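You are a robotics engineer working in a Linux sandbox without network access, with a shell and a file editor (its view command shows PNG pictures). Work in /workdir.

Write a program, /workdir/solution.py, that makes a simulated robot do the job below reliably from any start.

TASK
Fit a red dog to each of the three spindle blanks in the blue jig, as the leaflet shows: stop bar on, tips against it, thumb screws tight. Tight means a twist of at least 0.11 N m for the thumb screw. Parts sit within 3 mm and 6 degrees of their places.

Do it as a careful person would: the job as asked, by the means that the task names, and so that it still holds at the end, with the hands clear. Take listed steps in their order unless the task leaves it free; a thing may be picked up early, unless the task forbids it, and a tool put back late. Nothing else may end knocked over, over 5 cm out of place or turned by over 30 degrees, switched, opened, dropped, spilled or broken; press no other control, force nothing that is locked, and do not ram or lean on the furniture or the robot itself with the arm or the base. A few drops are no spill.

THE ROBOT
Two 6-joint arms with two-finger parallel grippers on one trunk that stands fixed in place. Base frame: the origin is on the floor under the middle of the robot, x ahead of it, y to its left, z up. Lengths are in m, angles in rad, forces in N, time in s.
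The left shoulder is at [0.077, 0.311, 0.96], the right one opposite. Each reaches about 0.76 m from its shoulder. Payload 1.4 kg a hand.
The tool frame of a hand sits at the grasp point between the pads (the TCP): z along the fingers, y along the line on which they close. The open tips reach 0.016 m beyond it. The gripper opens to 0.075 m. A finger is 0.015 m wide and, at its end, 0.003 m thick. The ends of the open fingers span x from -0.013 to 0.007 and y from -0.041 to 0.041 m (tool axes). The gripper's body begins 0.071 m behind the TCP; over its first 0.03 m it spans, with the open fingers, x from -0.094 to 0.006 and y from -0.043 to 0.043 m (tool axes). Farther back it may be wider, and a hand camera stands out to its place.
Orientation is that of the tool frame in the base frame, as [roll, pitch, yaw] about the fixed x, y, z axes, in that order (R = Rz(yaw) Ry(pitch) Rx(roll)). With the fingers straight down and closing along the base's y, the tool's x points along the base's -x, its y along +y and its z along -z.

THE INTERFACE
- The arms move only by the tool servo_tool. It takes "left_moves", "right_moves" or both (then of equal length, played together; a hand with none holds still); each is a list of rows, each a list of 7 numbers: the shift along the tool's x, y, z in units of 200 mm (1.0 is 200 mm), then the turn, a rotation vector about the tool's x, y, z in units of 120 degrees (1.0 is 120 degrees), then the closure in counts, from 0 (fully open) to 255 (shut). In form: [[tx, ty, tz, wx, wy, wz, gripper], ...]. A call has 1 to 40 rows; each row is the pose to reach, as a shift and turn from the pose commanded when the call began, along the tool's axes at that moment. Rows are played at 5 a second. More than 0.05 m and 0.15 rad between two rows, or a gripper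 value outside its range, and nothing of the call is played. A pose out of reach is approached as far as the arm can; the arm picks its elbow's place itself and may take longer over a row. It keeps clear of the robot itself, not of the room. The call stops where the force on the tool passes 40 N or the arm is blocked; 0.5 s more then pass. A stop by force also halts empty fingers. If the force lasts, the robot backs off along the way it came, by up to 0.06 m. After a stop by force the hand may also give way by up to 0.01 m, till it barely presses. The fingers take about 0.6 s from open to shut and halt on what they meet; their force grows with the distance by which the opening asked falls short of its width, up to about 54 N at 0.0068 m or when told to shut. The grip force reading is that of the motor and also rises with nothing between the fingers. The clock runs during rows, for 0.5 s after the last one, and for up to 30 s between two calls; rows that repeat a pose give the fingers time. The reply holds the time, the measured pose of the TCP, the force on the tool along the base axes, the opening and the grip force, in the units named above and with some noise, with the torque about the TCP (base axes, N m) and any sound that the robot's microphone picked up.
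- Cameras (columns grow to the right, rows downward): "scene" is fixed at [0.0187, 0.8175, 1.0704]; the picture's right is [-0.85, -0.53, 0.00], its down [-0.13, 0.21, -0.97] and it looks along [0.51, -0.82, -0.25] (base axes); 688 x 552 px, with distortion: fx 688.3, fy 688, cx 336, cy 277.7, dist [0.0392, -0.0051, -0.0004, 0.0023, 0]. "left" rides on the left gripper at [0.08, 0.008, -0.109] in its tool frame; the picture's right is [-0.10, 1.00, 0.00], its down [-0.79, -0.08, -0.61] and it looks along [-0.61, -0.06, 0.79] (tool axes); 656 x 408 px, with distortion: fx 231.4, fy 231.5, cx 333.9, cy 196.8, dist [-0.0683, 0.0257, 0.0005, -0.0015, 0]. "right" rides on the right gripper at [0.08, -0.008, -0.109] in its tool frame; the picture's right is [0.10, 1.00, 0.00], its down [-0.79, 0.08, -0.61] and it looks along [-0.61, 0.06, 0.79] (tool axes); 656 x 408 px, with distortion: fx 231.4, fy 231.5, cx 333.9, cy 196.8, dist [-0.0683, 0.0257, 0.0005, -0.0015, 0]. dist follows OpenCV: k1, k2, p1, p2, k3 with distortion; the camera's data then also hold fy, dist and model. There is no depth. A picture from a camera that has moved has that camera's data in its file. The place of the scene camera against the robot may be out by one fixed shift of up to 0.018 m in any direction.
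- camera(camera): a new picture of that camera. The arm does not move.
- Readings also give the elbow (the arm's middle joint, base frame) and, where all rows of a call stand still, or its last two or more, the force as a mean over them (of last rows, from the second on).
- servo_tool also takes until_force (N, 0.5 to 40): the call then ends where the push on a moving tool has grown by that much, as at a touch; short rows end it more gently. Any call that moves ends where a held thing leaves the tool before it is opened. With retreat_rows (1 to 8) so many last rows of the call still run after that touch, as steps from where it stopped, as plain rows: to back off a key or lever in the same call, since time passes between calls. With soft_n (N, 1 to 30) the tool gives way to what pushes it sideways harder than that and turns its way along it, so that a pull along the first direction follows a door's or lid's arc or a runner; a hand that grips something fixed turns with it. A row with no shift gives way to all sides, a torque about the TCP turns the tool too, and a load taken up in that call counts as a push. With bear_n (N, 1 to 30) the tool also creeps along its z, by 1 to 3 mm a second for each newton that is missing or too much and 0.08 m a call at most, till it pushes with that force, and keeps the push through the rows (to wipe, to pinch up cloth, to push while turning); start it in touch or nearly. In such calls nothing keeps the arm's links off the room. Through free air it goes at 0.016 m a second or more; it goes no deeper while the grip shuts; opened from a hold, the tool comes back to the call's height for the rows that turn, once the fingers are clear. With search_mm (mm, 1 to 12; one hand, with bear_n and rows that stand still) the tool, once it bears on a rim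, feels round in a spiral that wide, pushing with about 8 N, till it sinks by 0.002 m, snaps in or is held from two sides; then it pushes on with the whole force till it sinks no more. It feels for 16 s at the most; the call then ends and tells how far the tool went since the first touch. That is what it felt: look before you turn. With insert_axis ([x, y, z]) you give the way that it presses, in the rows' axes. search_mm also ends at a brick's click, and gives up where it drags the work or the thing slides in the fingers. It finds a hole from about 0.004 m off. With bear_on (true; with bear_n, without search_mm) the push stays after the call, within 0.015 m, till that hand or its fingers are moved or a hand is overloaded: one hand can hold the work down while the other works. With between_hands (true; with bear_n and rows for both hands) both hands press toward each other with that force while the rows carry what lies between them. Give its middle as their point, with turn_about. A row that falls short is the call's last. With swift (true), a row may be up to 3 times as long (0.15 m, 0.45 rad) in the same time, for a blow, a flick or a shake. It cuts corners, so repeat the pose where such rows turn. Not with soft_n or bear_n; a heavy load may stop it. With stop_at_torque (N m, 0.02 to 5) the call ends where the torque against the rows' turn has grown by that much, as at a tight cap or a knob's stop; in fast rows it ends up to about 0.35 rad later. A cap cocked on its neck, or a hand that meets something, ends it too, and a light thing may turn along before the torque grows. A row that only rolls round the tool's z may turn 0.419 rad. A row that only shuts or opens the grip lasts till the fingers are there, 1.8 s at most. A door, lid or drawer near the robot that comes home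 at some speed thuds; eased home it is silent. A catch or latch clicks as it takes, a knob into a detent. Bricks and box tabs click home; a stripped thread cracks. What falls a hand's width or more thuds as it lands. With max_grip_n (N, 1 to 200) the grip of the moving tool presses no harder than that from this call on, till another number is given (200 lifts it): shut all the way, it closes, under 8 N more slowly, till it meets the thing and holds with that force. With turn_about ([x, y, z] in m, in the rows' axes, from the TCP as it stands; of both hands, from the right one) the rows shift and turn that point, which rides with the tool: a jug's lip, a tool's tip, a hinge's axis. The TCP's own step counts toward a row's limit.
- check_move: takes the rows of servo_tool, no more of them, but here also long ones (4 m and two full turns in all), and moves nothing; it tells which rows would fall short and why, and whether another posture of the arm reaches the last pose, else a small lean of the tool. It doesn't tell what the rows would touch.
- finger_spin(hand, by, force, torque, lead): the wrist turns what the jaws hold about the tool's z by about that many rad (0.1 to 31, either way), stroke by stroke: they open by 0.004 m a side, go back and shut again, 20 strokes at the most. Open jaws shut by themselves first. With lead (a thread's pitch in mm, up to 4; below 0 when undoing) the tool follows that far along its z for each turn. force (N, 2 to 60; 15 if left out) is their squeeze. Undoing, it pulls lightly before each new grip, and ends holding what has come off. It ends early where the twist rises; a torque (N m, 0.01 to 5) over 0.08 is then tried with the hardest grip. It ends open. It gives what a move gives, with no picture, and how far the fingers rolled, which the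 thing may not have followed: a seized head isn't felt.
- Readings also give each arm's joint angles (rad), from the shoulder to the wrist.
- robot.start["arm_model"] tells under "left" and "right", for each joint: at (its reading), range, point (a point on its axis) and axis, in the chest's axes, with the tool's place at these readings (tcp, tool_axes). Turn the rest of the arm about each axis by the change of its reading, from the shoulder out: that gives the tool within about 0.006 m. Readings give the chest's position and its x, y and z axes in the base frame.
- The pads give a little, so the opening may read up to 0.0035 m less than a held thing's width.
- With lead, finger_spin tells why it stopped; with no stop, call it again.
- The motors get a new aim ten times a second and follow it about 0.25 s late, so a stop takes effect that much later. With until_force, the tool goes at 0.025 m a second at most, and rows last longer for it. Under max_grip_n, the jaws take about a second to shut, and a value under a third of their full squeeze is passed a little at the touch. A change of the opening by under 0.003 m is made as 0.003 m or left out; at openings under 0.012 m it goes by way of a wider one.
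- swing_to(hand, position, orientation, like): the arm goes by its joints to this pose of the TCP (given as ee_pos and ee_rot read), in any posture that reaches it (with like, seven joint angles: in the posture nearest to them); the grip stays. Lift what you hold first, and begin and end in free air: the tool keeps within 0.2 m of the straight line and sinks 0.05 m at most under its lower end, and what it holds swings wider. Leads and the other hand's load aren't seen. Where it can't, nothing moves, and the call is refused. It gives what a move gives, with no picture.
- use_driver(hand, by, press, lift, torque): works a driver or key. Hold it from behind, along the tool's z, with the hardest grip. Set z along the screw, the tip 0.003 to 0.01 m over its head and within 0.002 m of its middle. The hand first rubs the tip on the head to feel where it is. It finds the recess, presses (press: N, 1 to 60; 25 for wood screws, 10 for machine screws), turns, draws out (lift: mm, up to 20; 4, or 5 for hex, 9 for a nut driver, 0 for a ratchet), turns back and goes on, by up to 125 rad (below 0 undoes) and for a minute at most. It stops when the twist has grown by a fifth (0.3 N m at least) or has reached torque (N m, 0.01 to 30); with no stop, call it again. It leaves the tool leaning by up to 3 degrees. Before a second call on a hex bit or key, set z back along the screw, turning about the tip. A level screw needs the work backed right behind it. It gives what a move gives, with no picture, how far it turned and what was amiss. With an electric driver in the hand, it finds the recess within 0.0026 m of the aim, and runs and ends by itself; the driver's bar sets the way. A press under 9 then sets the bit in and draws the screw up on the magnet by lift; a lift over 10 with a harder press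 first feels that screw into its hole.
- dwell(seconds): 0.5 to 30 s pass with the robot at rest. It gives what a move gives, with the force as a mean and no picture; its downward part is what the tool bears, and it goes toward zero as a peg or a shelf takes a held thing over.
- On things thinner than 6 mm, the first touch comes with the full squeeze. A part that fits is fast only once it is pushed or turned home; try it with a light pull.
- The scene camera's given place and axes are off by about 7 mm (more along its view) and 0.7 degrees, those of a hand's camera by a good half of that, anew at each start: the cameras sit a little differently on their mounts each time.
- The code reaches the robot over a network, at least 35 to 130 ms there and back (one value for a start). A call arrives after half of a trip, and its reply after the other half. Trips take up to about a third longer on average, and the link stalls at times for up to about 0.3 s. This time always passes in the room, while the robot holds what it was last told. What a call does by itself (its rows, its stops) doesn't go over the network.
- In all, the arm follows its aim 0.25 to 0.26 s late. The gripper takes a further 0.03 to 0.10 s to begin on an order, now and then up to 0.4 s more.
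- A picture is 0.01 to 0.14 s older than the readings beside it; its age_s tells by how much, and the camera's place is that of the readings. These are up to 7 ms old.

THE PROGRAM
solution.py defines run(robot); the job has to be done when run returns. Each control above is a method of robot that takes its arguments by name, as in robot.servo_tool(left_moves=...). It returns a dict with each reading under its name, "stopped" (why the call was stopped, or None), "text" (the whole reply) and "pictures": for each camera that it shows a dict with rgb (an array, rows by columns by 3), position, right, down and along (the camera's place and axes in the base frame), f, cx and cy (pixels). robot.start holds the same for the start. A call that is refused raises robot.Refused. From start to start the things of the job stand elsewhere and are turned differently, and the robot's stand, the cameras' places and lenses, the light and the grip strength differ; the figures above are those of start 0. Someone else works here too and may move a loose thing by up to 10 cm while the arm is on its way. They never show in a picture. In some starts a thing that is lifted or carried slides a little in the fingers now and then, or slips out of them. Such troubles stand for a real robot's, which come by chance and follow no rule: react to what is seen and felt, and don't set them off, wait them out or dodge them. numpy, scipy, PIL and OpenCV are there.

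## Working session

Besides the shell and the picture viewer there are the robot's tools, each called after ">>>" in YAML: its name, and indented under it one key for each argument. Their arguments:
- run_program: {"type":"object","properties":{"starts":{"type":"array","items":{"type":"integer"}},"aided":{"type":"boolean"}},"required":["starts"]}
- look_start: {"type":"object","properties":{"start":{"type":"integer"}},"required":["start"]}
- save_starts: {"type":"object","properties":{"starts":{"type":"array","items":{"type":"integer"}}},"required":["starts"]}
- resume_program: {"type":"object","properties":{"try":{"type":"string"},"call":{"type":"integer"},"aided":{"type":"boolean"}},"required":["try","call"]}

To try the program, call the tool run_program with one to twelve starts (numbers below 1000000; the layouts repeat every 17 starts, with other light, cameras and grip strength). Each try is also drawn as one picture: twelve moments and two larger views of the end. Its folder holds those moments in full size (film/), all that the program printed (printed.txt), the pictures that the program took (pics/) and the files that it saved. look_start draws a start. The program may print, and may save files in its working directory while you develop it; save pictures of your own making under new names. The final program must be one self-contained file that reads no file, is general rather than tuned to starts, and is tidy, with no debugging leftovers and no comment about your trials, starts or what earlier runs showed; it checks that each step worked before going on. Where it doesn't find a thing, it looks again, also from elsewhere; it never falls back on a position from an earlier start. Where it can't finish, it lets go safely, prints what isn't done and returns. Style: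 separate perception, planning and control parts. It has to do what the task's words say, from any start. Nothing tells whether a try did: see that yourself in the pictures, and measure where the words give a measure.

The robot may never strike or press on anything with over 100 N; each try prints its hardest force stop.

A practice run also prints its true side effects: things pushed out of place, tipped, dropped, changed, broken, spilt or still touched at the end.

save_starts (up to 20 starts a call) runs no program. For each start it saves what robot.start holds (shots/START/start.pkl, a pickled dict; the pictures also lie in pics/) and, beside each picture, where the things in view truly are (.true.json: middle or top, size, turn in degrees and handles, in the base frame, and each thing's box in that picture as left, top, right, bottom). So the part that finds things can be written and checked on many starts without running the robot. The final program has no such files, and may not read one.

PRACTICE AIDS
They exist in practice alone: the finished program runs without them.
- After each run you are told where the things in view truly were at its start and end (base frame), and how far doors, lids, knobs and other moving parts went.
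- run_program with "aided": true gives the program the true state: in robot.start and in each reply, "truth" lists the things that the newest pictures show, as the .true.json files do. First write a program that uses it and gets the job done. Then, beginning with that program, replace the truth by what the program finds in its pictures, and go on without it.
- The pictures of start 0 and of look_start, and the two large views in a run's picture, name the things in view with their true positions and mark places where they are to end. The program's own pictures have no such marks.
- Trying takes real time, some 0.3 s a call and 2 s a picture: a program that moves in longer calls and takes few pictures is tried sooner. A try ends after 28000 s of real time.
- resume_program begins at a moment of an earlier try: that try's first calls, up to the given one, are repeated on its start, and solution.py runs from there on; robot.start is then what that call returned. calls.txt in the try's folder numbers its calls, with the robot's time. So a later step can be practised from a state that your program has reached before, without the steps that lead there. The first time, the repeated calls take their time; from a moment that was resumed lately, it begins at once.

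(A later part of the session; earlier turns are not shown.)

```bash
cd /workdir; cat src/30_vision.py src/35_calibration.py src/50_paths.py
```

```text
# ======================================================================================
# Perception: pictures and outlines
# ======================================================================================

def stiffness(turns, shifts):
    """The weight matrix of a belief in a pose, from its standard deviations."""
    return np.diag(1 / np.r_[np.broadcast_to(turns, 3), np.broadcast_to(shifts, 3)] ** 2)


FREE = stiffness(20 * DEG, 15 * MM)
RESTING = stiffness(np.array([0.3, 0.3, 20]) * DEG, np.array([15, 15, 0.5]) * MM)
FIXED = stiffness(0.001 * DEG, 0.001 * MM)
EDGE_NOISE = 1.0
SECTORS = 8


def colour_masks(image):
    red, green, blue = np.moveaxis(cv2.GaussianBlur(image, (0, 0), 0.7) + 2, -1, 0)
    top = np.maximum(np.maximum(red, green), blue)
    low = np.minimum(np.minimum(red, green), blue)
    yellow = (np.minimum(red, green) - blue > 0.45 * top) & (red > 0.95 * green) & (top > 25)
    scarlet = (red > 1.75 * green) & (red > 1.75 * blue) & (top > 25)
    grey = top - low < 0.25 * top
    return {'yellow': yellow, 'red': scarlet,
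            'blue': (blue > 1.45 * red) & (blue > 1.12 * green) & (top > 25),
            'wood': (red > 1.08 * green) & (red > 1.3 * blue) & (top > 25) & ~yellow & ~scarlet,
            'white': grey & (top > 70), 'steel': (top - low < 0.18 * top) & (top > 45)}


class Shot:
    """One picture of a hand camera, with the belief in where that camera was."""

    def __init__(self, picture, side, readings, gap, bystanders):
        self.side, self.readings, self.gap, self.bystanders = side, readings, gap, bystanders
        self.rgb = np.asarray(picture['rgb'], np.uint8)
        self.lens = np.array([[picture['f'], 0, picture['cx']],
                              [0, picture.get('fy', picture['f']), picture['cy']], [0, 0, 1.0]])
        self.distortion = np.array(picture.get('dist', np.zeros(5)), float)
        self.pose, self.weight = np.eye(4), FIXED
        self.covered = np.zeros(self.rgb.shape[:2], bool)
        self.cache = {}

    @property
    def eye(self):
        return self.pose[:3, 3]

    def cached(self, key, make):
        if key not in self.cache:
            self.cache[key] = make()
        return self.cache[key]

    @property
    def image(self):
        return self.cached('image', lambda: self.rgb.astype(np.float32))

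    def colour(self, name):
        return self.cached('colours', lambda: colour_masks(self.image))[name]

    def pixels(self, points, pose=None):
        """Pixels of base frame points; far outside the picture for those behind the lens."""
        pose = self.pose if pose is None else pose
        local = (points - pose[:3, 3]) @ pose[:3, :3]
        depth = np.maximum(local[..., 2], 1e-3)
        x, y = np.clip(local[..., 0] / depth, -2.5, 2.5), np.clip(local[..., 1] / depth, -2.5, 2.5)
        k1, k2, p1, p2, k3 = self.distortion
        r2 = x * x + y * y
        gain = 1 + r2 * (k1 + r2 * (k2 + r2 * k3))
        bent = np.stack([x * gain + 2 * p1 * x * y + p2 * (r2 + 2 * x * x),
                         y * gain + p1 * (r2 + 2 * y * y) + 2 * p2 * x * y], -1)
        return np.where(local[..., 2:] > 0.015, bent * np.diag(self.lens)[:2] + self.lens[:2, 2], -1e4)

    def ray(self, pixel):
        flat = cv2.undistortPoints(np.array([[pixel]], float), self.lens, self.distortion).ravel()
        return unit(self.pose[:3, :3] @ np.r_[flat, 1])

    def cells(self, pixels):
        """Row and column of each pixel, and whether it is in the open part of the picture."""
        height, width = self.covered.shape
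        column = np.clip(np.rint(pixels[..., 0]), 0, width - 1).astype(int)
        row = np.clip(np.rint(pixels[..., 1]), 0, height - 1).astype(int)
        inside = (column > 2) & (column < width - 3) & (row > 2) & (row < height - 3)
        return row, column, inside & ~self.covered[row, column]

    def silhouette(self, things, swell):
        """The pixels that some things take up, widened by a number of pixels."""
        mask = np.zeros(self.covered.shape, np.uint8)
        for thing in things:
            points, owners = SKINS[thing.kind]
            pixels = self.pixels(carry(thing.pose, points))
            for owner in range(owners.max() + 1):
                part = pixels[(owners == owner) & (np.abs(pixels).max(1) < 900)]
                if len(part) > 2:
                    cv2.fillConvexPoly(mask, cv2.convexHull(part.round().astype(np.int32)), 1)
        disc = cv2.getStructuringElement(cv2.MORPH_ELLIPSE, (2 * swell + 1,) * 2)
        return cv2.dilate(mask, disc) > 0

    def edge_maps(self, slack):
        """For each sector of directions: is there an edge that way within some pixels?"""
        def make():
            smooth = cv2.GaussianBlur(self.image, (0, 0), 0.8)
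            du, dv = cv2.Sobel(smooth, -1, 1, 0) / 8, cv2.Sobel(smooth, -1, 0, 1) / 8
            angles = np.arange(SECTORS) * np.pi / SECTORS
            slopes = [norm(du * np.float32(np.cos(a)) + dv * np.float32(np.sin(a)), axis=2)
                      for a in angles]
            disc = cv2.getStructuringElement(cv2.MORPH_ELLIPSE, (2 * slack + 1,) * 2)
            maps = []
            for k, slope in enumerate(slopes):
                sharp = np.maximum(slope - slopes[k - SECTORS // 2] - 0.5, 0)
                maps.append(cv2.GaussianBlur(cv2.dilate(sharp / (sharp + 4), disc), (0, 0),
                                             0.5 + slack / 2))
            return (255 * np.array(maps)).astype(np.uint8)
        return self.cached(slack, make)

    def find_edges(self, pixels, normals, reach, shiny):
        """The offset along each normal to the likeliest edge, and that edge's clarity.

        shiny is 1 or -1 where a steel rod lies that way along the normal. Its highlights pass
        for edges, so only hue counts in a wide search and wherever it gets brighter inward.
        """
        steps = np.arange(-reach - 1.5, reach + 1.51, 0.5)
        tangents = normals @ [[0, -1], [1, 0]]
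        profile = 0
        for aside in (-1, 0, 1):
            spots = (pixels + aside * tangents)[:, None] + steps[:, None] * normals[:, None]
            profile = profile + cv2.remap(self.image, spots.astype(np.float32), None,
                                          cv2.INTER_CUBIC, borderMode=cv2.BORDER_REPLICATE) / 3
        change = profile[:, 3:] - profile[:, :-3]
        brighter = change.mean(2, keepdims=True)
        glare = brighter * shiny[:, None, None] > 0 if reach < 3 else shiny.any()
        change = np.where(glare, 1.8 * change - 1.75 * brighter, change)
        slope = norm(change, axis=2) / 1.5
        middles = (steps[4:-1] + steps[1:-4]) / 2
        before, here, after = slope[:, :-2], slope[:, 1:-1], slope[:, 2:]
        offsets = middles + 0.25 * (before - after) / np.minimum(before - 2 * here + after, -1e-6)
        merit = ((here >= before) & (here > after) & (here > 2)) * here / (here + 12)
        merit = merit * np.exp(-0.5 * (middles / (0.8 * reach)) ** 2)
        best = np.arange(len(pixels)), merit.argmax(1)
        found = merit[best] > 0
        return np.where(found, offsets[best], 0), found * here[best] ** 2 / (here[best] ** 2 + 64)


def unhidden(eye, points, things, owner=None):
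    """Which points, of an owner or of none, can be seen from an eye past some things."""
    seen = np.ones(len(points), bool)
    for thing in ([owner] if owner else []) + things:
        rays = points[seen] - eye
        to_middle = thing.middle - eye
        along = np.clip(rays @ to_middle / (np.sum(rays ** 2, axis=1) + 1e-12), 0, 1)
        if (norm(along[:, None] * rays - to_middle, axis=1) < thing.shape.size).any():
            back = inv(thing.pose)
            swell = 0.7 * MM if 'finger' in thing.kind and thing is not owner else -0.15 * MM
            seen[seen] = ~thing.shape.hides(carry(back, eye), carry(back, points[seen]), swell)
    return seen


def outline(shot, view, thing, blockers, crop=True):
    """A thing's visible edge points from a camera pose, with their pixels, normals and numbers."""
    eye = view[:3, 3]
    points = carry(thing.pose, thing.shape.edge_points(carry(inv(thing.pose), eye)))
    pixels = shot.pixels(points, view)
    chosen = np.nonzero(shot.cells(pixels)[2] if crop else pixels[:, 0] > -1e3)[0]
    chosen = chosen[unhidden(eye, points[chosen], blockers, thing)]
    ahead = points[chosen] + 1e-4 * thing.shape.directions[chosen] @ thing.pose[:3, :3].T
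    normals = unit(shot.pixels(ahead, view) - pixels[chosen]) @ [[0, 1], [-1, 0]]
    return points[chosen], pixels[chosen], normals, chosen


def uncrowded(pixels, normals, strokes):
    """Which edge points have no other edge running close beside them."""
    clear = np.ones(len(pixels), bool)
    if len(pixels):
        pairs = cKDTree(pixels).query_pairs(4.0, output_type='ndarray')
        a, b = np.r_[pairs, pairs[:, ::-1]].T
        step = pixels[b] - pixels[a]
        beside = np.abs(np.sum(step * normals[a], axis=1))
        parallel = np.abs(np.sum(normals[a] * normals[b], axis=1)) > 0.8
        clear[a[(strokes[a] != strokes[b]) & parallel & (beside > 0.3) & (beside < 2.2)
                & (np.sum(step ** 2, axis=1) - beside ** 2 < 4)]] = False
    return clear


@dataclass
class Fit:
    """Poses and weights of the shots and then the things, and how well each thing matched."""
    poses: list
    weights: list
    match: np.ndarray
    support: np.ndarray


def align(shots, things, weights, scenery=(), reaches=(5, 3, 2, 2), shot_weights=None):
    """Moves the cameras and the things, against the weights of their present poses, until the
    things' outlines lie on the edges in the pictures. The scenery only blocks the view."""
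    beliefs = [body.pose for body in list(shots) + list(things)]
    poses = list(beliefs)
    size = 6 * len(poses)
    prior = np.zeros((size, size))
    for k, weight in enumerate(list(shot_weights or [s.weight for s in shots]) + list(weights)):
        prior[6 * k:6 * k + 6, 6 * k:6 * k + 6] = weight
    for reach in reaches:
        placed = [thing.at(pose) for thing, pose in zip(things, poses[len(shots):])]
        blocks = []
        for (s, shot), (t, thing) in itertools.product(enumerate(shots), enumerate(placed)):
            blockers = placed[:t] + placed[t + 1:] + list(scenery) + shot.bystanders
            points, pixels, normals, chosen = outline(shot, poses[s], thing, blockers)
            if reach < 3:
                kept = uncrowded(pixels, normals, thing.shape.numbers[chosen])
                points, pixels, normals, chosen = points[kept], pixels[kept], normals[kept], chosen[kept]
            shiny = -np.sign(thing.shape.radii[chosen]) * (thing.kind == 'blank')
            if len(points) < 3:
                continue
            slope = np.stack([np.sum((shot.pixels(points + 1e-5 * axis, poses[s]) - pixels)
                                     * normals, axis=1) / 1e-5 for axis in (X, Y, Z)], 1)
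            effect = np.c_[-np.cross(points - poses[s][:3, 3], slope), -slope,
                           np.cross(points - thing.pose[:3, 3], slope), slope]
            first = 6 * (len(shots) + t)
            blocks.append((t, np.r_[6 * s:6 * s + 6, first:first + 6], effect,
                           *shot.find_edges(pixels, normals, reach, shiny)))
        pull = prior @ np.concatenate([twist_between(*pair) for pair in zip(poses, beliefs)])
        step = np.zeros(size)
        for width in reach / np.array([1, 2, 3, 4]):
            total, push = prior.copy(), pull.copy()
            for _, columns, effect, offsets, clarity in blocks:
                trust = clarity / (1 + ((offsets - effect @ step[columns]) / width) ** 2) ** 2
                weighted = effect.T * trust / EDGE_NOISE ** 2
                total[np.ix_(columns, columns)] += weighted @ effect
                push[columns] += weighted @ offsets
            step = np.linalg.solve(total, push)
        poses = [nudge(pose, twist) for pose, twist in zip(poses, step.reshape(-1, 6))]
    hits, support = np.zeros(len(things)), np.zeros(len(things))
    for t, columns, effect, offsets, clarity in blocks:
        hits[t] += np.sum((np.abs(offsets - effect @ step[columns]) < 0.8) & (clarity > 0.1))
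        support[t] += len(offsets)
    spread = inv(total)
    return Fit(poses, [inv(spread[k:k + 6, k:k + 6]) for k in range(0, size, 6)],
               hits / np.maximum(support, 1), support)


def painted_points(shot, thing, blockers):
    """Visible points of a thing's coloured faces, by colour."""
    points, owners = SKINS[thing.kind]
    points = carry(thing.pose, points)
    colours = np.array(thing.shape.colours)[owners]
    seen = unhidden(shot.eye, points, blockers, thing)
    return {name: points[seen & (colours == name)] for name in set(thing.shape.colours) - {None}}


def colour_match(shots, thing, scenery):
    """For each of a thing's colours, the share of its visible surface that has that colour."""
    counts = {}
    for shot in shots:
        for name, points in painted_points(shot, thing, scenery + shot.bystanders).items():
            row, column, inside = shot.cells(shot.pixels(points))
            near = cv2.dilate(shot.colour(name).astype(np.uint8), np.ones((3, 3)))
            counts[name] = counts.get(name, 0) + np.array([near[row, column][inside].sum(), inside.sum()])
    return {name: (hits + 1) / (count + 3) for name, (hits, count) in counts.items()}


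def rate_guesses(shots, thing, offsets, scenery, slack):
    """How well a thing matches the pictures when it is shifted by each of some offsets."""
    edge_sum, edge_count, colour_sum, colour_count = np.zeros((4, len(offsets)))
    for shot in shots:
        blockers = scenery + shot.bystanders
        points, _, normals, _ = outline(shot, shot.pose, thing, blockers, crop=False)
        thin = slice(None, None, len(points) // 150 + 1)
        sector = np.rint(heading(normals[thin]) / np.pi * SECTORS).astype(int) % SECTORS
        row, column, inside = shot.cells(shot.pixels(points[thin] + offsets[:, None]))
        edge_sum += np.sum(shot.edge_maps(slack)[sector, row, column] * inside, axis=1) / 255
        edge_count += inside.sum(1)
        for name, points in painted_points(shot, thing, blockers).items():
            thin = slice(None, None, len(points) // 80 + 1)
            row, column, inside = shot.cells(shot.pixels(points[thin] + offsets[:, None]))
            colour_sum += np.sum(shot.colour(name)[row, column] & inside, axis=1)
            colour_count += inside.sum(1)
    return edge_sum / (edge_count + 15) + 0.6 * colour_sum / (colour_count + 8)
# ======================================================================================
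# Perception: where the hands and their cameras truly are
# ======================================================================================

def picture_pose(picture):
    """The camera pose that the motors' readings give."""
    axes = np.array([picture['right'], picture['down'], picture['along']], float).T
    pose = shift(picture['position'])
    pose[:3, :3] = Rotation.from_matrix(axes).as_matrix()
    return pose


def read_pose(reply, side):
    pose = shift(reply[side + '_ee_pos'])
    pose[:3, :3] = Rotation.from_euler('xyz', reply[side + '_ee_rot']).as_matrix()
    return pose


ROUGH_CAMERA = stiffness(3 * DEG, 12 * MM)
CAMERA_SCATTER = stiffness(0.3 * DEG, 1.2 * MM)
USUAL_TORQUES = np.array([0, 9, 5, 0, 0, 0])
USUAL_SAG = np.array([0, 1, 0.3, 7, 7, 1]) / 1000
SAG_SPREAD = np.array([0.1, 1, 2, 6, 10, 10]) / 1000
TRUNK_SPREAD = np.array([0.5 * DEG, 0.8 * DEG, 3 * MM])


class Calibration:
    """How one arm's true joints differ from its readings, and the true seat of its camera."""

    def __init__(self, side, given_mount):
        self.side, self.given_mount = side, given_mount
        self.ideal = self.chain = Chain(side)
        self.mount = self.finger_mount = given_mount
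        self.mount_weight = stiffness(0.5 * DEG, 6 * MM)
        self.sag, self.sightings = USUAL_SAG, []

    def errors(self, joints):
        """What has to be added to the readings in a posture, or in many."""
        return self.chain.offsets + self.sag * (self.ideal.weight_torques(joints) - USUAL_TORQUES)

    def place(self, shot):
        """Sets a shot's camera pose by the arm's readings, and marks what the hand covers."""
        tool = self.chain.tool(shot.readings + self.errors(shot.readings))
        shot.pose = tool @ self.mount
        shot.weight = CAMERA_SCATTER if len(self.sightings) > 2 else ROUGH_CAMERA
        shot.covered = shot.silhouette(
            hand_things(shot.pose @ inv(self.finger_mount), shot.gap)[:3], 2)

    def fit_mount(self, shots):
        """Finds the camera's seat from the edges of the fingers; tells how well they matched."""
        best = None
        for offset in grid((-5, 0, 5), (-5, 0, 5), (-8, 0, 8)) * MM:
            mount, weight, match = self.given_mount @ shift(offset), self.mount_weight, 0
            for shot in shots:
                shot.pose, shot.covered = mount, np.zeros_like(shot.covered)
                fingers = hand_things(np.eye(4), shot.gap)[:2]
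                fit = align([shot], fingers, [FIXED] * 2, shot_weights=[weight])
                mount, weight, match = fit.poses[0], fit.weights[0], match + fit.match.mean()
            if best is None or match > best[0]:
                best = match, mount, weight
        match, self.finger_mount, self.mount_weight = best
        self.mount = self.finger_mount
        return match / len(shots)


@dataclass
class Sighting:
    """A thing that lies on the table as a camera saw it, and the weight of that view."""
    readings: np.ndarray
    mark: Thing
    seen: np.ndarray
    weight: np.ndarray


def root(*weights):
    """What scales a twist to standard deviations, under several independent errors."""
    return np.linalg.cholesky(inv(sum(inv(weight) for weight in weights))).T


def calibrate(calibrations):
    """Fits trunk, sag, joint offsets, camera seats and the sighted things to all sightings."""
    marks = list({id(s.mark): s.mark for c in calibrations for s in c.sightings}.values())
    starts = [mark.pose for mark in marks]
    roots = [np.array([root(s.weight, CAMERA_SCATTER) for s in c.sightings]) for c in calibrations]
    seats = [inv(root(c.mount_weight, stiffness(0.1 * DEG, 0.3 * MM))) for c in calibrations]

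    def adopt(values):
        trunk, sag, arms, places = np.split(values, [3, 9, 33])
        roll, pitch, rise = trunk * TRUNK_SPREAD
        for c, own, seat in zip(calibrations, arms.reshape(2, 12), seats):
            c.chain = Chain(c.side, shift(rise * Z) @ turn([roll, pitch, 0]), own[:6] * 2.5 * DEG)
            c.sag = USUAL_SAG + sag * SAG_SPREAD
            c.mount = nudge(c.finger_mount, seat @ own[6:])
        for mark, start, (yaw, x, y) in zip(marks, starts, 0.1 * places.reshape(-1, 3)):
            mark.pose = nudge(start, np.r_[0, 0, yaw, x, y, 0])

    def residuals(values):
        adopt(values)
        rows = [values]
        for c, own_roots in zip(calibrations, roots):
            if c.sightings:
                readings = np.array([s.readings for s in c.sightings])
                views = c.chain.tool(readings + c.errors(readings)) @ c.mount
                seen = np.array([s.mark.pose @ inv(s.seen) for s in c.sightings])
                rows.append((own_roots @ twist_between(seen, views)[..., None]).ravel())
        return np.concatenate(rows)

    values = np.zeros(33 + 3 * len(marks))
    for k in range(10):
        misfit = residuals(values)
        if k % 4 == 0:
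            slopes = np.array([residuals(values + 1e-4 * e) - misfit for e in np.eye(len(values))]) / 1e-4
        trust = 1 / np.hypot(1, misfit / 2 * (k > 1))
        values = values - np.linalg.solve(slopes * trust @ slopes.T, slopes * trust @ misfit)
    adopt(values)
# ======================================================================================
# Planning: clearance, routes and viewpoints
# ======================================================================================

WIDE_OPEN = 0.075
JOINT_MARGIN = 0.1
ARMS_APART = 0.07


def resample(chain, waypoints, stride, swing):
    """Joint angles along waypoints, in even steps of at most a stride and a swing of the tool."""
    waypoints = np.array(waypoints)
    fine = np.concatenate([np.linspace(a, b, int(np.abs(b - a).max() / 0.1) + 1, endpoint=False)
                           for a, b in zip(waypoints, waypoints[1:])] + [waypoints[-1:]])
    poses = chain.tool(fine)
    twists = twist_between(poses[:-1], poses[1:])
    effort = np.r_[0, np.cumsum(np.maximum(norm(twists[:, 3:], axis=1) / stride,
                                           norm(twists[:, :3], axis=1) / swing) + 1e-9)]
    marks = np.linspace(0, effort[-1], int(np.ceil(effort[-1])) + 1)
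    return np.array([np.interp(marks, effort, column) for column in fine.T]).T


def straight(start, end):
    """Poses along a straight line from one pose to another."""
    twist = twist_between(start, end)
    count = int(max(norm(twist[3:]) / 0.004, norm(twist[:3]) / 0.04)) + 2
    return np.array([nudge(start, twist * share) for share in np.linspace(0, 1, count)])


def rest_joints(chain):
    return chain.joints(shift([0.26, 0.44 * chain.sign, 1.0]) @ FINGERS_DOWN)


class Mover:
    """An arm as the planner sees it: with its opening and its load, among obstacles."""

    def __init__(self, chain, gap, obstacles, other_arm, load=None):
        self.chain, self.obstacles, self.other_arm = chain, obstacles, other_arm
        self.things = hand_things(np.eye(4), gap) + ([load] if load else [])
        self.points = skin_of(self.things)

    def room(self, joints, limit):
        _, elbow, wrist, _, tool = self.chain.links(joints)
        links = skin_of([Thing('forearm', elbow), Thing('wrist', wrist)])
        points = np.r_[carry(tool, self.points), links]
        return min(distances(points, self.obstacles, limit).min(),
                   distances(points, self.other_arm, limit + ARMS_APART).min() - ARMS_APART)

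    def rough_rooms(self, tools, limit):
        """An upper bound of the room at many tool poses, by a few points of the hand."""
        few = self.points[ConvexHull(self.points).vertices[::4]]
        points = (few @ np.swapaxes(tools[:, :3, :3], 1, 2) + tools[:, None, :3, 3]).reshape(-1, 3)
        rooms = np.minimum(distances(points, self.obstacles, limit),
                           distances(points, self.other_arm, limit + ARMS_APART) - ARMS_APART)
        return rooms.reshape(len(tools), -1).min(1)

    def is_clear(self, waypoints, margin):
        """Whether a path keeps a margin, or else the room that its nearer end has."""
        path = resample(self.chain, waypoints, 0.012, 0.08)
        places = self.chain.tool(path)[:, :3, 3]
        ends = [(places[k], self.room(path[k], margin)) for k in (0, -1)]
        for joints, place in zip(path[1:-1], places[1:-1]):
            needed = min(room - MM + 0.3 * norm(place - end) for end, room in ends)
            if self.room(joints, margin) < min(needed, margin - MM):
                return False
        return True

    def exits(self, joints):
        """Postures by which to leave a posture or come to it: ever higher ones, then roomy ones."""
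        lifts = np.clip(joints + np.outer((0, 0.06, 0.12, 0.2, 0.3, 0.45), (0, -1, 0, 1, 0, 0)),
                        JOINT_LOW + JOINT_MARGIN, JOINT_HIGH - JOINT_MARGIN)
        steps = self.chain.joints(shift(0.05 * grid((-1, 0, 1), (-1, 0, 1), [1])) @ self.chain.tool(joints))
        steps = sorted(steps[self.chain.room(steps) > 0], key=lambda step: -self.room(step, 0.06))
        return [*lifts, *steps[:2]]

    def route(self, start, end):
        """Joint waypoints of a clear path, raised or drawn in as far as it takes."""
        pairs = sorted(itertools.product(enumerate(self.exits(start)), enumerate(self.exits(end))),
                       key=lambda pair: pair[0][0] + pair[1][0])
        first, last = (np.r_[joints[0], rest_joints(self.chain)[1:]] for joints in (start, end))
        options = [[start, out, back, end] for (_, out), (_, back) in pairs]
        options += [[start, out, *middle, back, end] for (j, out), (k, back) in pairs if j == k
                    for middle in ([first], [last], [first, last])]
        for margin in (0.022, 0.012):
            for waypoints in options:
                if self.is_clear(waypoints, margin):
                    return waypoints
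        raise Setback('no clear path')


def viewpoints(mover, mount, here, probes, reach, eyes=(), margin=0.03):
    """Joint angles, best first, from which a hand camera sees some points well.

    reach is the range of distances; the view is to differ from those of some other eyes.
    """
    random, count = np.random.default_rng(len(eyes)), 40000
    target = probes.mean(0)
    tilt, bearing = random.uniform(0, 65 * DEG, count), random.uniform(-np.pi, np.pi, count)
    tools = (turn(Z, bearing) @ turn(Y, tilt) @ turn(Z, random.uniform(-np.pi, np.pi, count))
             @ FINGERS_DOWN)
    aside, above = random.uniform(-0.7, 0.7, count), random.uniform(0.05, 0.6, count)
    sight = np.einsum('nij,nj->ni', (tools @ mount)[:, :3, :3],
                      unit(np.c_[aside, -above, np.ones(count)]))
    distance = random.uniform(*reach, count)
    tools[:, :3, 3] = target - sight * distance[:, None] - (tools @ mount)[:, :3, 3]
    cameras, joints = tools @ mount, mover.chain.joints(tools)
    cost = 12 * distance + 0.3 * np.abs(joints - here).max(1) + 0.3 * tilt
    cost += np.abs(aside) * 0.7 + np.abs(above - 0.4) + 0.7 * sight[:, 2]
    for eye in eyes:
        cost += 3 * np.exp(-(angle_between(-sight, eye - target) / (45 * DEG)) ** 2)
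    usable = np.nonzero((mover.chain.room(joints) > JOINT_MARGIN) & (sight[:, 2] < -0.35)
                        & (tools[:, 2, 3] > TABLE_TOP + margin + 0.02))[0]
    usable, rated = usable[mover.rough_rooms(tools[usable], margin) >= margin], []
    for k in usable[np.argsort(cost[usable])][:1000]:
        tool, eye = tools[k], cameras[k, :3, 3]
        if mover.room(joints[k], margin) >= margin:
            own = [thing.at(tool @ thing.pose) for thing in mover.things if thing.kind != 'camera']
            local = carry(inv(cameras[k]), probes)
            seen = (np.abs(local[:, :2]) < local[:, 2:] * [1.25, 0.78]).all(1)
            seen &= unhidden(eye, probes, own + mover.obstacles + mover.other_arm)
            rated.append((cost[k] + 5 * (1 - seen.mean()), k))
            if len(rated) == 200 or (len(rated) > 5 and min(rated)[0] < cost[k]):
                break
    return [joints[k] for _, k in sorted(rated)[:6]]
```

```bash
cd /workdir; cat src/55_grips.py
```

```text
# ======================================================================================
# Planning: grips and places
# ======================================================================================

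@dataclass
class Grips:
    """Ways to hold a part: tool poses in the part's frame, widths, costs and the points held."""
    poses: np.ndarray
    widths: np.ndarray
    costs: np.ndarray
    points: np.ndarray = None


def grips_around(*spots, is_round=False):
    """Grips from all sides at (point, closing axis, width, depths, cost) spots, given in mm.

    A depth tells how far beyond the TCP the point lies; the deeper in the jaws, the better.
    On a round part, grips that differ only by a roll about its z are left out.
    """
    rows = []
    for point, axis, width, depths, cost in spots:
        point = np.array(point) * MM
        frame = shift(point) @ turn(np.cross(Y, axis), 90 * DEG)
        flips = [0] if is_round and not axis[2] else [0, np.pi]
        angles = [0] if is_round and axis[2] else np.arange(0, 360, 6) * DEG
        for depth, flip, angle in itertools.product(depths, flips, angles):
            pad = np.array([min(0.35 * depth - 2, 2), 0, depth]) * MM
            rows.append((frame @ turn(Y, angle) @ turn(Z, flip) @ shift(-pad), width * MM,
                         cost + 0.008 * (depth ** 2 - min(depths) ** 2), point))
    return Grips(*map(np.array, zip(*rows)))


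SCREW_TIP = HEAD_HEIGHT / 2 - SCREW_LENGTH
GRIPS = {
    'bar': grips_around(*[((0, y, 0), axis, width, (6, 10, 15), abs(y) / 30)
                          for y in (0, 15, -15, 35, -35) for axis, width in ((X, 16), (Z, 22))]),
    'dog': grips_around(((0, 0, 2), X, 11.8, (3, 5, 7, 10, 13), 0),
                        ((0, 0, 0), Y, 24.2, (6, 9, 12), 2), ((0, 0, 13), Y, 14.1, (9, 12), 1.5)),
    'blank': grips_around(*[((0, 0, z), Y, 8, (5, 8, 11, 13), abs(z) / 50)
                            for z in (-40, -25, -13, -10, -7, -4, -1, 15, 32)],
                          ((0, 0, 59), Y, 11.6, (7, 11), 1.5), is_round=True),
    'screw': grips_around(((0, 0, 0), Y, 21.8, (5, 7, 9, 11, 13), 0),
                          *[((0, 0, z), Y, 5, (10, 13), 2) for z in (-17, -23)],
                          ((0, 0, -12), Y, 10.4, (8, 11, 13), 2),
                          ((0, 0, -11.8), Z, SCREW_LENGTH, (9, 12), 3),
                          ((0, 0, -2.2), Z, COLLAR_END, [20.5], 4), is_round=True)}
ROLLS = turn(Z, np.arange(0, 360, 6) * DEG)
SYMMETRIES = {'bar': turn(np.array([0 * X, X, Y, Z]), np.pi), 'dog': ROLLS[::30],
              'blank': ROLLS, 'screw': ROLLS}

# A part that the jaws meet askew comes square with them as they shut: turns that it may take.
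SKEWS = {'bar': grid([0], (-25, -17, -9, 0, 9, 17, 25), (-48, -36, -24, -12, 0, 12, 24, 36, 48)) * DEG,
         'dog': grid([0], [-12, 0, 12], [-20, -10, 0, 10, 20]) * DEG,
         'blank': np.zeros((1, 3)), 'screw': np.zeros((1, 3))}


def hand_samples():
    """Points on the shut hand, sparser away from the tips, and their travel per metre of opening."""
    points = skin_of(hand_things(np.eye(4), 0))
    spread = skin_of(hand_things(np.eye(4), 1)) - points
    spacing = np.select([points[:, 2] > -0.012, points[:, 2] > -0.04], [0.003, 0.007], 0.014)
    cells = np.c_[(points / spacing[:, None]).round(), spread[:, 1], spacing]
    corners = ConvexHull(points + 0.02 * spread).vertices
    kept = np.union1d(np.unique(cells, axis=0, return_index=True)[1], corners)
    return points[kept], spread[kept]


HAND_POINTS, HAND_SPREAD = hand_samples()
HAND_ALLOWANCE = 0.04 * np.maximum(norm(HAND_POINTS, axis=1) - 0.02, 0)
HAND_CORNERS = ConvexHull(HAND_POINTS + 0.02 * HAND_SPREAD).vertices
GRAZING, LEAST_ROOM, AMPLE_ROOM = -1.5 * MM, 1.0 * MM, 4 * MM
SIDE_ROOM = 4.5 * MM
TOUCH = 0.6 * MM
HOVER = 0.03


def hand_rooms(tools, gaps, obstacles):
    """The clearance of a hand at each of some tool poses, with an opening for each."""
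    local = HAND_POINTS + gaps[:, None, None] * HAND_SPREAD
    points = local @ np.swapaxes(tools[:, :3, :3], 1, 2) + tools[:, None, :3, 3] + TOUCH * Z
    rooms = distances(points.reshape(-1, 3), obstacles, 0.015).reshape(len(tools), -1)
    return (rooms - HAND_ALLOWANCE).min(1)


def way_out(tools):
    """The direction nearest to straight up in which open jaws can leave a part."""
    closing = tools[..., :3, 1]
    return unit(Z - closing * closing[..., 2:])


def posture_costs(chain, tools):
    """What speaks against tool poses: infinite where the arm cannot take them over the table."""
    lowest = (tools[..., 2, :3] @ (HAND_POINTS + 0.02 * HAND_SPREAD)[HAND_CORNERS].T).min(-1)
    usable = (tools[..., 2, 2] < -0.35) & (lowest + tools[..., 2, 3] > TABLE_TOP)
    room = np.full(usable.shape, -1.0)
    room[usable] = chain.room(chain.joints(tools[usable]))
    costs = 4 * np.maximum(0.35 - room, 0) + 0.6 * (1 + tools[..., 2, 2])
    return np.where(room > JOINT_MARGIN / 2, costs, np.inf)


def roomiest(paths, gaps, costs, obstacles, needed=LEAST_ROOM):
    """Of some paths of an open hand, with their costs, the best one and its cost with clearance."""
    best, least = None, np.inf
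    order = np.argsort(costs)[:min(np.isfinite(costs).sum(), 24)]
    for batch in np.array_split(order, [2, 8]):
        batch = batch[costs[batch] < least]
        rooms = np.full(len(batch), AMPLE_ROOM)
        for stage in range(paths.shape[1]):
            fit = rooms > needed
            if fit.any():
                rooms[fit] = np.minimum(rooms[fit], hand_rooms(
                    paths[batch[fit], stage], gaps[batch[fit]], obstacles))
        for k, room in zip(batch, rooms):
            total = costs[k] + 2 * ((AMPLE_ROOM - room) / (3 * MM)) ** 2 + 6 * (room < LEAST_ROOM)
            if room > needed and total < least:
                best, least = k, total
    return best, least


def with_ways_out(tools):
    """Each tool pose, and poses on the way out from it."""
    steps = np.array([0, 0.3, 0.6, 1])[:, None] * HOVER * way_out(tools)[:, None]
    return shift(steps) @ tools[:, None]


class Options:
    """For each grip a lower bound of its cost, which becomes exact when its best way is sought."""

    def __init__(self, costs):
        self.costs, self.bounds, self.ways = costs, costs.min(1), {}

    def best(self, number):
        if number not in self.ways:
            self.ways[number], self.bounds[number] = self.find_best(number)
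        return self.ways[number]


class Pickups(Options):
    """The ways in which an arm can take up a part, unlike some that were tried in vain."""

    def __init__(self, chain, part, obstacles, tried=()):
        self.chain, self.part, self.obstacles = chain, part, obstacles
        self.grips, skews = GRIPS[part.kind], SKEWS[part.kind]
        pivots = shift(self.grips.points)[:, None]
        turns = ROLLS if SYMMETRIES[part.kind] is ROLLS else turn(skews)
        self.tools = part.pose @ pivots @ turns @ (inv(pivots) @ self.grips.poses[:, None])
        slope = np.abs(self.tools[..., 2, 1])
        self.askew = (np.where(slope < 0.72, 1.5 * slope ** 2, np.inf)
                      + 6 * np.sum(skews ** 2, axis=1) + 2 * norm(skews, axis=1))
        for tool in tried:
            unlike = norm((self.tools - tool)[..., :3, :] * [1, 1, 1, 30], axis=(-2, -1))
            self.askew += 1.5 * np.exp(-(unlike / 0.7) ** 2)
        super().__init__(posture_costs(chain, self.tools) + self.askew)

    def find_best(self, number):
        """Tool pose and opening of the best way to take a grip, and the cost."""
        usable = np.isfinite(self.costs[number])
        tools = self.tools[number, usable]
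        local = carry(self.part.pose, SKINS[self.part.kind][0]) - tools[:, None, :3, 3]
        x, y, z = np.moveaxis(local @ tools[:, :3, :3], -1, 0)
        between = (z < 0.017) & (x < 0.008) & (x > 0.9 * z - 0.021)
        low, high = np.where(between, y, 1).min(1), np.where(between, y, -1).max(1)
        tools, widths = tools @ shift((low + high)[:, None] / 2 * Y), high - low
        fouled = np.any((z < -0.055) & (x < 0.015), axis=1) | (widths < 0)
        if len(SKEWS[self.part.kind]) == 1:
            fouled |= np.abs(widths - self.grips.widths[number]) > MM
        costs = posture_costs(self.chain, np.array([tools, shift(0.05 * Z) @ tools])).max(0)
        costs = np.where(fouled, np.inf, costs + self.askew[number, usable])
        tools, gaps = np.r_[tools, tools], np.r_[widths + 2 * SIDE_ROOM, widths + SIDE_ROOM]
        costs = np.where(gaps < WIDE_OPEN, np.r_[costs, costs + 1], np.inf)
        k, cost = roomiest(with_ways_out(tools), gaps, costs, self.obstacles, GRAZING)
        return None if k is None else (tools[k], gaps[k]), cost


@dataclass
class Place:
    """Where a part is to go: its poses on the way in, from hovering to home.

    The part may be let go as much as drop above its home. It counts as being there within
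    the leeway: an angle, a distance across its own z and one along it.
    """
    kind: str
    way: np.ndarray
    grip_costs: object = None
    drop: float = 0.0
    leeway: tuple = (4 * DEG, 1.8 * MM, 1.8 * MM)

    @property
    def pose(self):
        return self.way[-1]

    def home(self, pose):
        """Of the home poses that the part's symmetry makes alike, the one nearest to a pose."""
        if SYMMETRIES[self.kind] is ROLLS:
            local = inv(self.pose) @ pose
            return self.pose @ turn(Z, np.arctan2(local[1, 0] - local[0, 1], local[0, 0] + local[1, 1]))
        homes = self.pose @ SYMMETRIES[self.kind]
        return homes[np.argmin(norm(twist_between(homes, pose)[:, :3], axis=1))]

    def holds(self, part):
        error = twist_between(np.eye(4), inv(self.home(part.pose)) @ part.pose)
        return all(norm(piece) < most for piece, most in zip(np.split(error, [3, 5]), self.leeway))


class Deliveries(Options):
    """The ways in which an arm can bring a part to a place, for each of some grips."""

    def __init__(self, chain, place, grips, obstacles, may_drop=False):
        self.place, self.grips, self.obstacles = place, grips, obstacles
        self.drop = place.drop if may_drop else 0.0
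        self.alike = place.way @ SYMMETRIES[place.kind][:, None]
        tools = shift([0 * Z, self.drop * Z]) @ self.alike[:, [0, -1]] @ grips.poses[:, None, None]
        holding = place.grip_costs(grips.poses[:, :3, 3]) if place.grip_costs else 0
        super().__init__(posture_costs(chain, tools).max(-1) + np.reshape(holding, (-1, 1)))

    def find_best(self, number):
        """The part's poses on the best way in with a grip, and the cost."""
        tools = self.alike @ self.grips.poses[number]
        paths = np.concatenate([with_ways_out(shift(self.drop * Z) @ tools[:, -1]), tools[:, :-1]], 1)
        gaps = np.full(len(tools), self.grips.widths[number] + SIDE_ROOM)
        k, cost = roomiest(paths, gaps, self.costs[number], self.obstacles)
        return None if k is None else self.alike[k], cost


@dataclass
class Transfer:
    """How to take a part: tool pose, opening, the expected hold, and where it is to go."""
    tool: np.ndarray
    opening: float
    grip: np.ndarray
    width: float
    place: Place
    cost: float


def best_transfer(pickups, deliveries, limit=np.inf):
    """The best grip that both takes a part up and brings it to a place, if there is one."""
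    grips, best = pickups.grips, None

    def cost(number=slice(None)):
        return grips.costs[number] + pickups.bounds[number] + deliveries.bounds[number]

    for number in np.argsort(cost())[:300]:
        if cost(number) >= limit:
            break
        deliveries.best(number)
        if cost(number) < limit and pickups.best(number) and cost(number) < limit:
            best = Transfer(*pickups.best(number), grips.poses[number], grips.widths[number],
                            deliveries.place, cost(number))
            limit = best.cost - 0.1
    return best


# How a part may be set down to be taken anew: as it is let go, as it comes to rest, and the cost.
RESTS = {'bar': [(0 * X, 0 * X, 0), (90 * DEG * X, 90 * DEG * X, 4)],
         'dog': [(90 * DEG * Y, 90 * DEG * Y, 0), (DOG_ON_EDGE * X, DOG_ON_EDGE * X, 0.5)],
         'blank': [(89 * DEG * Y, 89 * DEG * Y, 0)],
         'screw': [(70 * DEG * Y, 70 * DEG * Y, 0), (90 * DEG * Y, 90 * DEG * Y, 1),
                   (112 * DEG * Y, 90 * DEG * Y, 3)]}
REGRIP_COST = 3.0


def free_spots(chain, part, obstacles):
    """Two spots on the table, within easy reach, with room for a part and a hand."""
    spots = grid(np.arange(0.34, 0.6, 0.02), np.arange(-0.54, 0.55, 0.02), [TABLE_TOP + 0.008])
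    room = distances(spots, [thing for thing in obstacles if thing is not FURNITURE], 0.15)
    costs = (20 * np.abs(norm((spots - chain.base[:3, 3])[:, :2], axis=1) - 0.36)
             + 40 * np.maximum(part.shape.size + 0.06 - room, 0) + 2 * norm(spots - part.middle, axis=1))
    costs[room < part.shape.size + 0.015] = np.inf
    first = spots[costs.argmin()]
    costs[norm(spots - first, axis=1) < 0.1] = np.inf
    return first, spots[costs.argmin()]


def on_table(kind, spot, attitude):
    lowest = carry(attitude, SKINS[kind][0])[:, 2].min()
    return shift([*spot[:2], TABLE_TOP - lowest]) @ attitude


def rests(chain, part, obstacles):
    """Poses in which a part may be let go, the poses in which it then lies, and the costs."""
    for notch in free_notches(obstacles) if part.kind == 'blank' else ():
        yield notch, notch, -1
    for spot, yaw, (*attitudes, cost) in itertools.product(
            free_spots(chain, part, obstacles), np.arange(0, 360, 45) * DEG, RESTS[part.kind]):
        yield *(on_table(part.kind, spot, turn(Z, yaw) @ turn(spin)) for spin in attitudes), cost


def staging_places(chains, part, deliveries, obstacles, limit=np.inf):
    """Places from which a part can be taken anew, with their costs, the best first."""
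    places = []
    for chain, onward in zip(chains, deliveries):
        if np.isfinite(onward.bounds.min()):
            for let_go, at_rest, cost in rests(chain, part, obstacles):
                second = best_transfer(Pickups(chain, part.at(at_rest), obstacles), onward, limit - cost)
                places.append((cost + REGRIP_COST + (second.cost if second else 3 * REGRIP_COST),
                               Place(part.kind, lowering(let_go, 30), drop=6 * MM)))
    return sorted(places, key=lambda entry: entry[0])


def upright_releases(chain, load, obstacles):
    """Places at which an upright hand can let its load go just above the table, however it lies."""
    reach = skin_of([load] + hand_things(np.eye(4), 0))[:, 2].max() + 3 * MM
    for spot, yaw in itertools.product(free_spots(chain, load, obstacles), np.arange(0, 360, 60) * DEG):
        tool = shift([*spot[:2], TABLE_TOP + reach]) @ turn(Z, yaw) @ FINGERS_DOWN
        yield Place(load.kind, lowering(tool @ load.pose, 30))


def plan_transfer(chains, part, place, obstacles, tried):
    """The arm and the transfer that bring a part to a place, or to a spot where it can be taken anew."""
    grips, best, limit = GRIPS[part.kind], None, np.inf
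    pickups = [Pickups(chain, part, obstacles, tried) for chain in chains]
    deliveries = [Deliveries(chain, place, grips, obstacles) for chain in chains]
    for k in range(len(chains)):
        transfer = best_transfer(pickups[k], deliveries[k], limit)
        if transfer:
            best, limit = (k, transfer), transfer.cost
    if limit < REGRIP_COST + 3:
        return best
    for cost, aside in staging_places(chains, part, deliveries, obstacles, limit):
        for k, chain in enumerate(chains):
            if cost + 1 < limit and np.isfinite(pickups[k].bounds.min()):
                first = best_transfer(pickups[k], Deliveries(chain, aside, grips, obstacles), limit - cost)
                if first:
                    best, limit = (k, first), first.cost + cost - 0.3
    if best is None:
        raise Setback('there is no way to grip the %s' % part.kind)
    return best


def lowering(pose, *heights):
    return shift(np.array(heights + (0,))[:, None] * MM * Z) @ pose


def bar_place(jig):
    home = jig.pose @ shift(np.array([0, PIN_Y, PIN_BLOCK_TOP + 11]) * MM) @ turn(Z, 90 * DEG)
    return Place('bar', lowering(home, 48, 35), drop=8 * MM)


def dog_place(jig, slot):
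    home = jig.pose @ shift(np.array([slot, 0, BORE_HEIGHT]) * MM) @ turn(Z, 90 * DEG)
    return Place('dog', lowering(home, 54, 41), drop=12 * MM)


def blank_pose(jig, slot, short):
    """The pose of a blank whose tip is some mm short of the bar."""
    middle = np.array([slot, PIN_Y - 8 - BLANK_LENGTH / 2 - short, BLANK_HEIGHT]) * MM
    return jig.pose @ shift(middle) @ turn(X, 90 * DEG)


def blank_place(jig, slot):
    """In the notches and through the dog; the last of the way is left to a push."""

    def between_plates(points):
        return np.where((points[:, 2] > -0.02) & (points[:, 2] < 0.04), 0, 2)

    way = np.r_[lowering(blank_pose(jig, slot, 31), 25), [blank_pose(jig, slot, 7)]]
    return Place('blank', way, between_plates, leeway=(3 * DEG, 2.5 * MM, 11 * MM))


def plan_push(chain, home, obstacles):
    """Tool poses that bring shut fingertips from behind to the collar of a blank, and the cost."""
    ahead = -home[:3, 2]
    sideways, forward, face, twist = grid(np.arange(-45, 46, 15), (-12, 0, 12), (-90, 0, 90), (-15, 0, 15)).T
    upright = turn(Z, heading(ahead)) @ turn(X, sideways * DEG) @ turn(Y, forward * DEG) @ turn(X, np.pi)
    contact = np.where(face[:, None] == 0, (7, 0, 7), np.outer(-face / 90, 5 * Y) + (-2, 0, 7)) * MM
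    tools = (shift(carry(home, BLANK_LENGTH / 2 * MM * Z)) @ upright @ turn(Z, (face + twist) * DEG)
             @ shift(-contact))
    paths = shift([HOVER * Z - 0.026 * ahead, -0.026 * ahead, -0.006 * ahead]) @ tools[:, None]
    costs = posture_costs(chain, paths).max(1) + (np.abs(forward) + np.abs(twist)) / 50
    k, cost = roomiest(paths, np.zeros(len(paths)), costs, obstacles + [Thing('blank', home)])
    return None if k is None else [*paths[k, :2], tools[k]], cost


SCREW_START, SCREW_END = 7.0, 13.1


def screw_pose(dog, depth):
    """The pose of a screw whose tip is some mm below the top of a dog."""
    return dog.pose @ shift((DOG_TOP - SCREW_TIP - depth) * MM * Z)


def screw_depth(dog, pose):
    return DOG_TOP - carry(inv(dog.pose) @ pose, SCREW_TIP * MM * Z)[2] / MM


def screw_place(dog):
    def on_head(points):
        return np.where(norm(points, axis=1) < 0.0115, 0, np.inf)

    return Place('screw', lowering(screw_pose(dog, SCREW_START), 28, 8), on_head,
                 leeway=(9 * DEG, 3.5 * MM, 8 * MM))


TURNING_GAP = 2 * (HEAD_RADIUS * MM + SIDE_ROOM)
LONGEST_STROKE = 24


def plan_strokes(chain, dog, obstacles):
    """Tool poses, in the screw's frame, of the best clockwise stroke on its head, and their merit."""
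    best, most = None, 0.0
    ends = np.array([screw_pose(dog, depth) for depth in (SCREW_START - 15, SCREW_END + 2)])
    for tilt in np.arange(-48, 49, 8) * DEG:
        grips = ROLLS[::-1] @ turn(Y, np.pi + tilt) @ shift(np.array([0, 0, -8]) * MM)
        tools = ends[:, None] @ grips
        costs = posture_costs(chain, tools).max(0)
        free = costs < 1.0
        if free.any():
            free[free] = hand_rooms(tools[1, free], np.full(free.sum(), TURNING_GAP), obstacles) > AMPLE_ROOM
        for first in np.nonzero(free)[0]:
            run = (first + np.arange(LONGEST_STROKE + 1)) % len(grips)
            run = run[np.cumprod(free[run]) > 0]
            merit = (len(run) - 1) * (1 - 0.5 * costs[run].mean()) * (1 - 0.3 * abs(tilt))
            if merit > most:
                best, most = grips[run], merit
    return best, most
```

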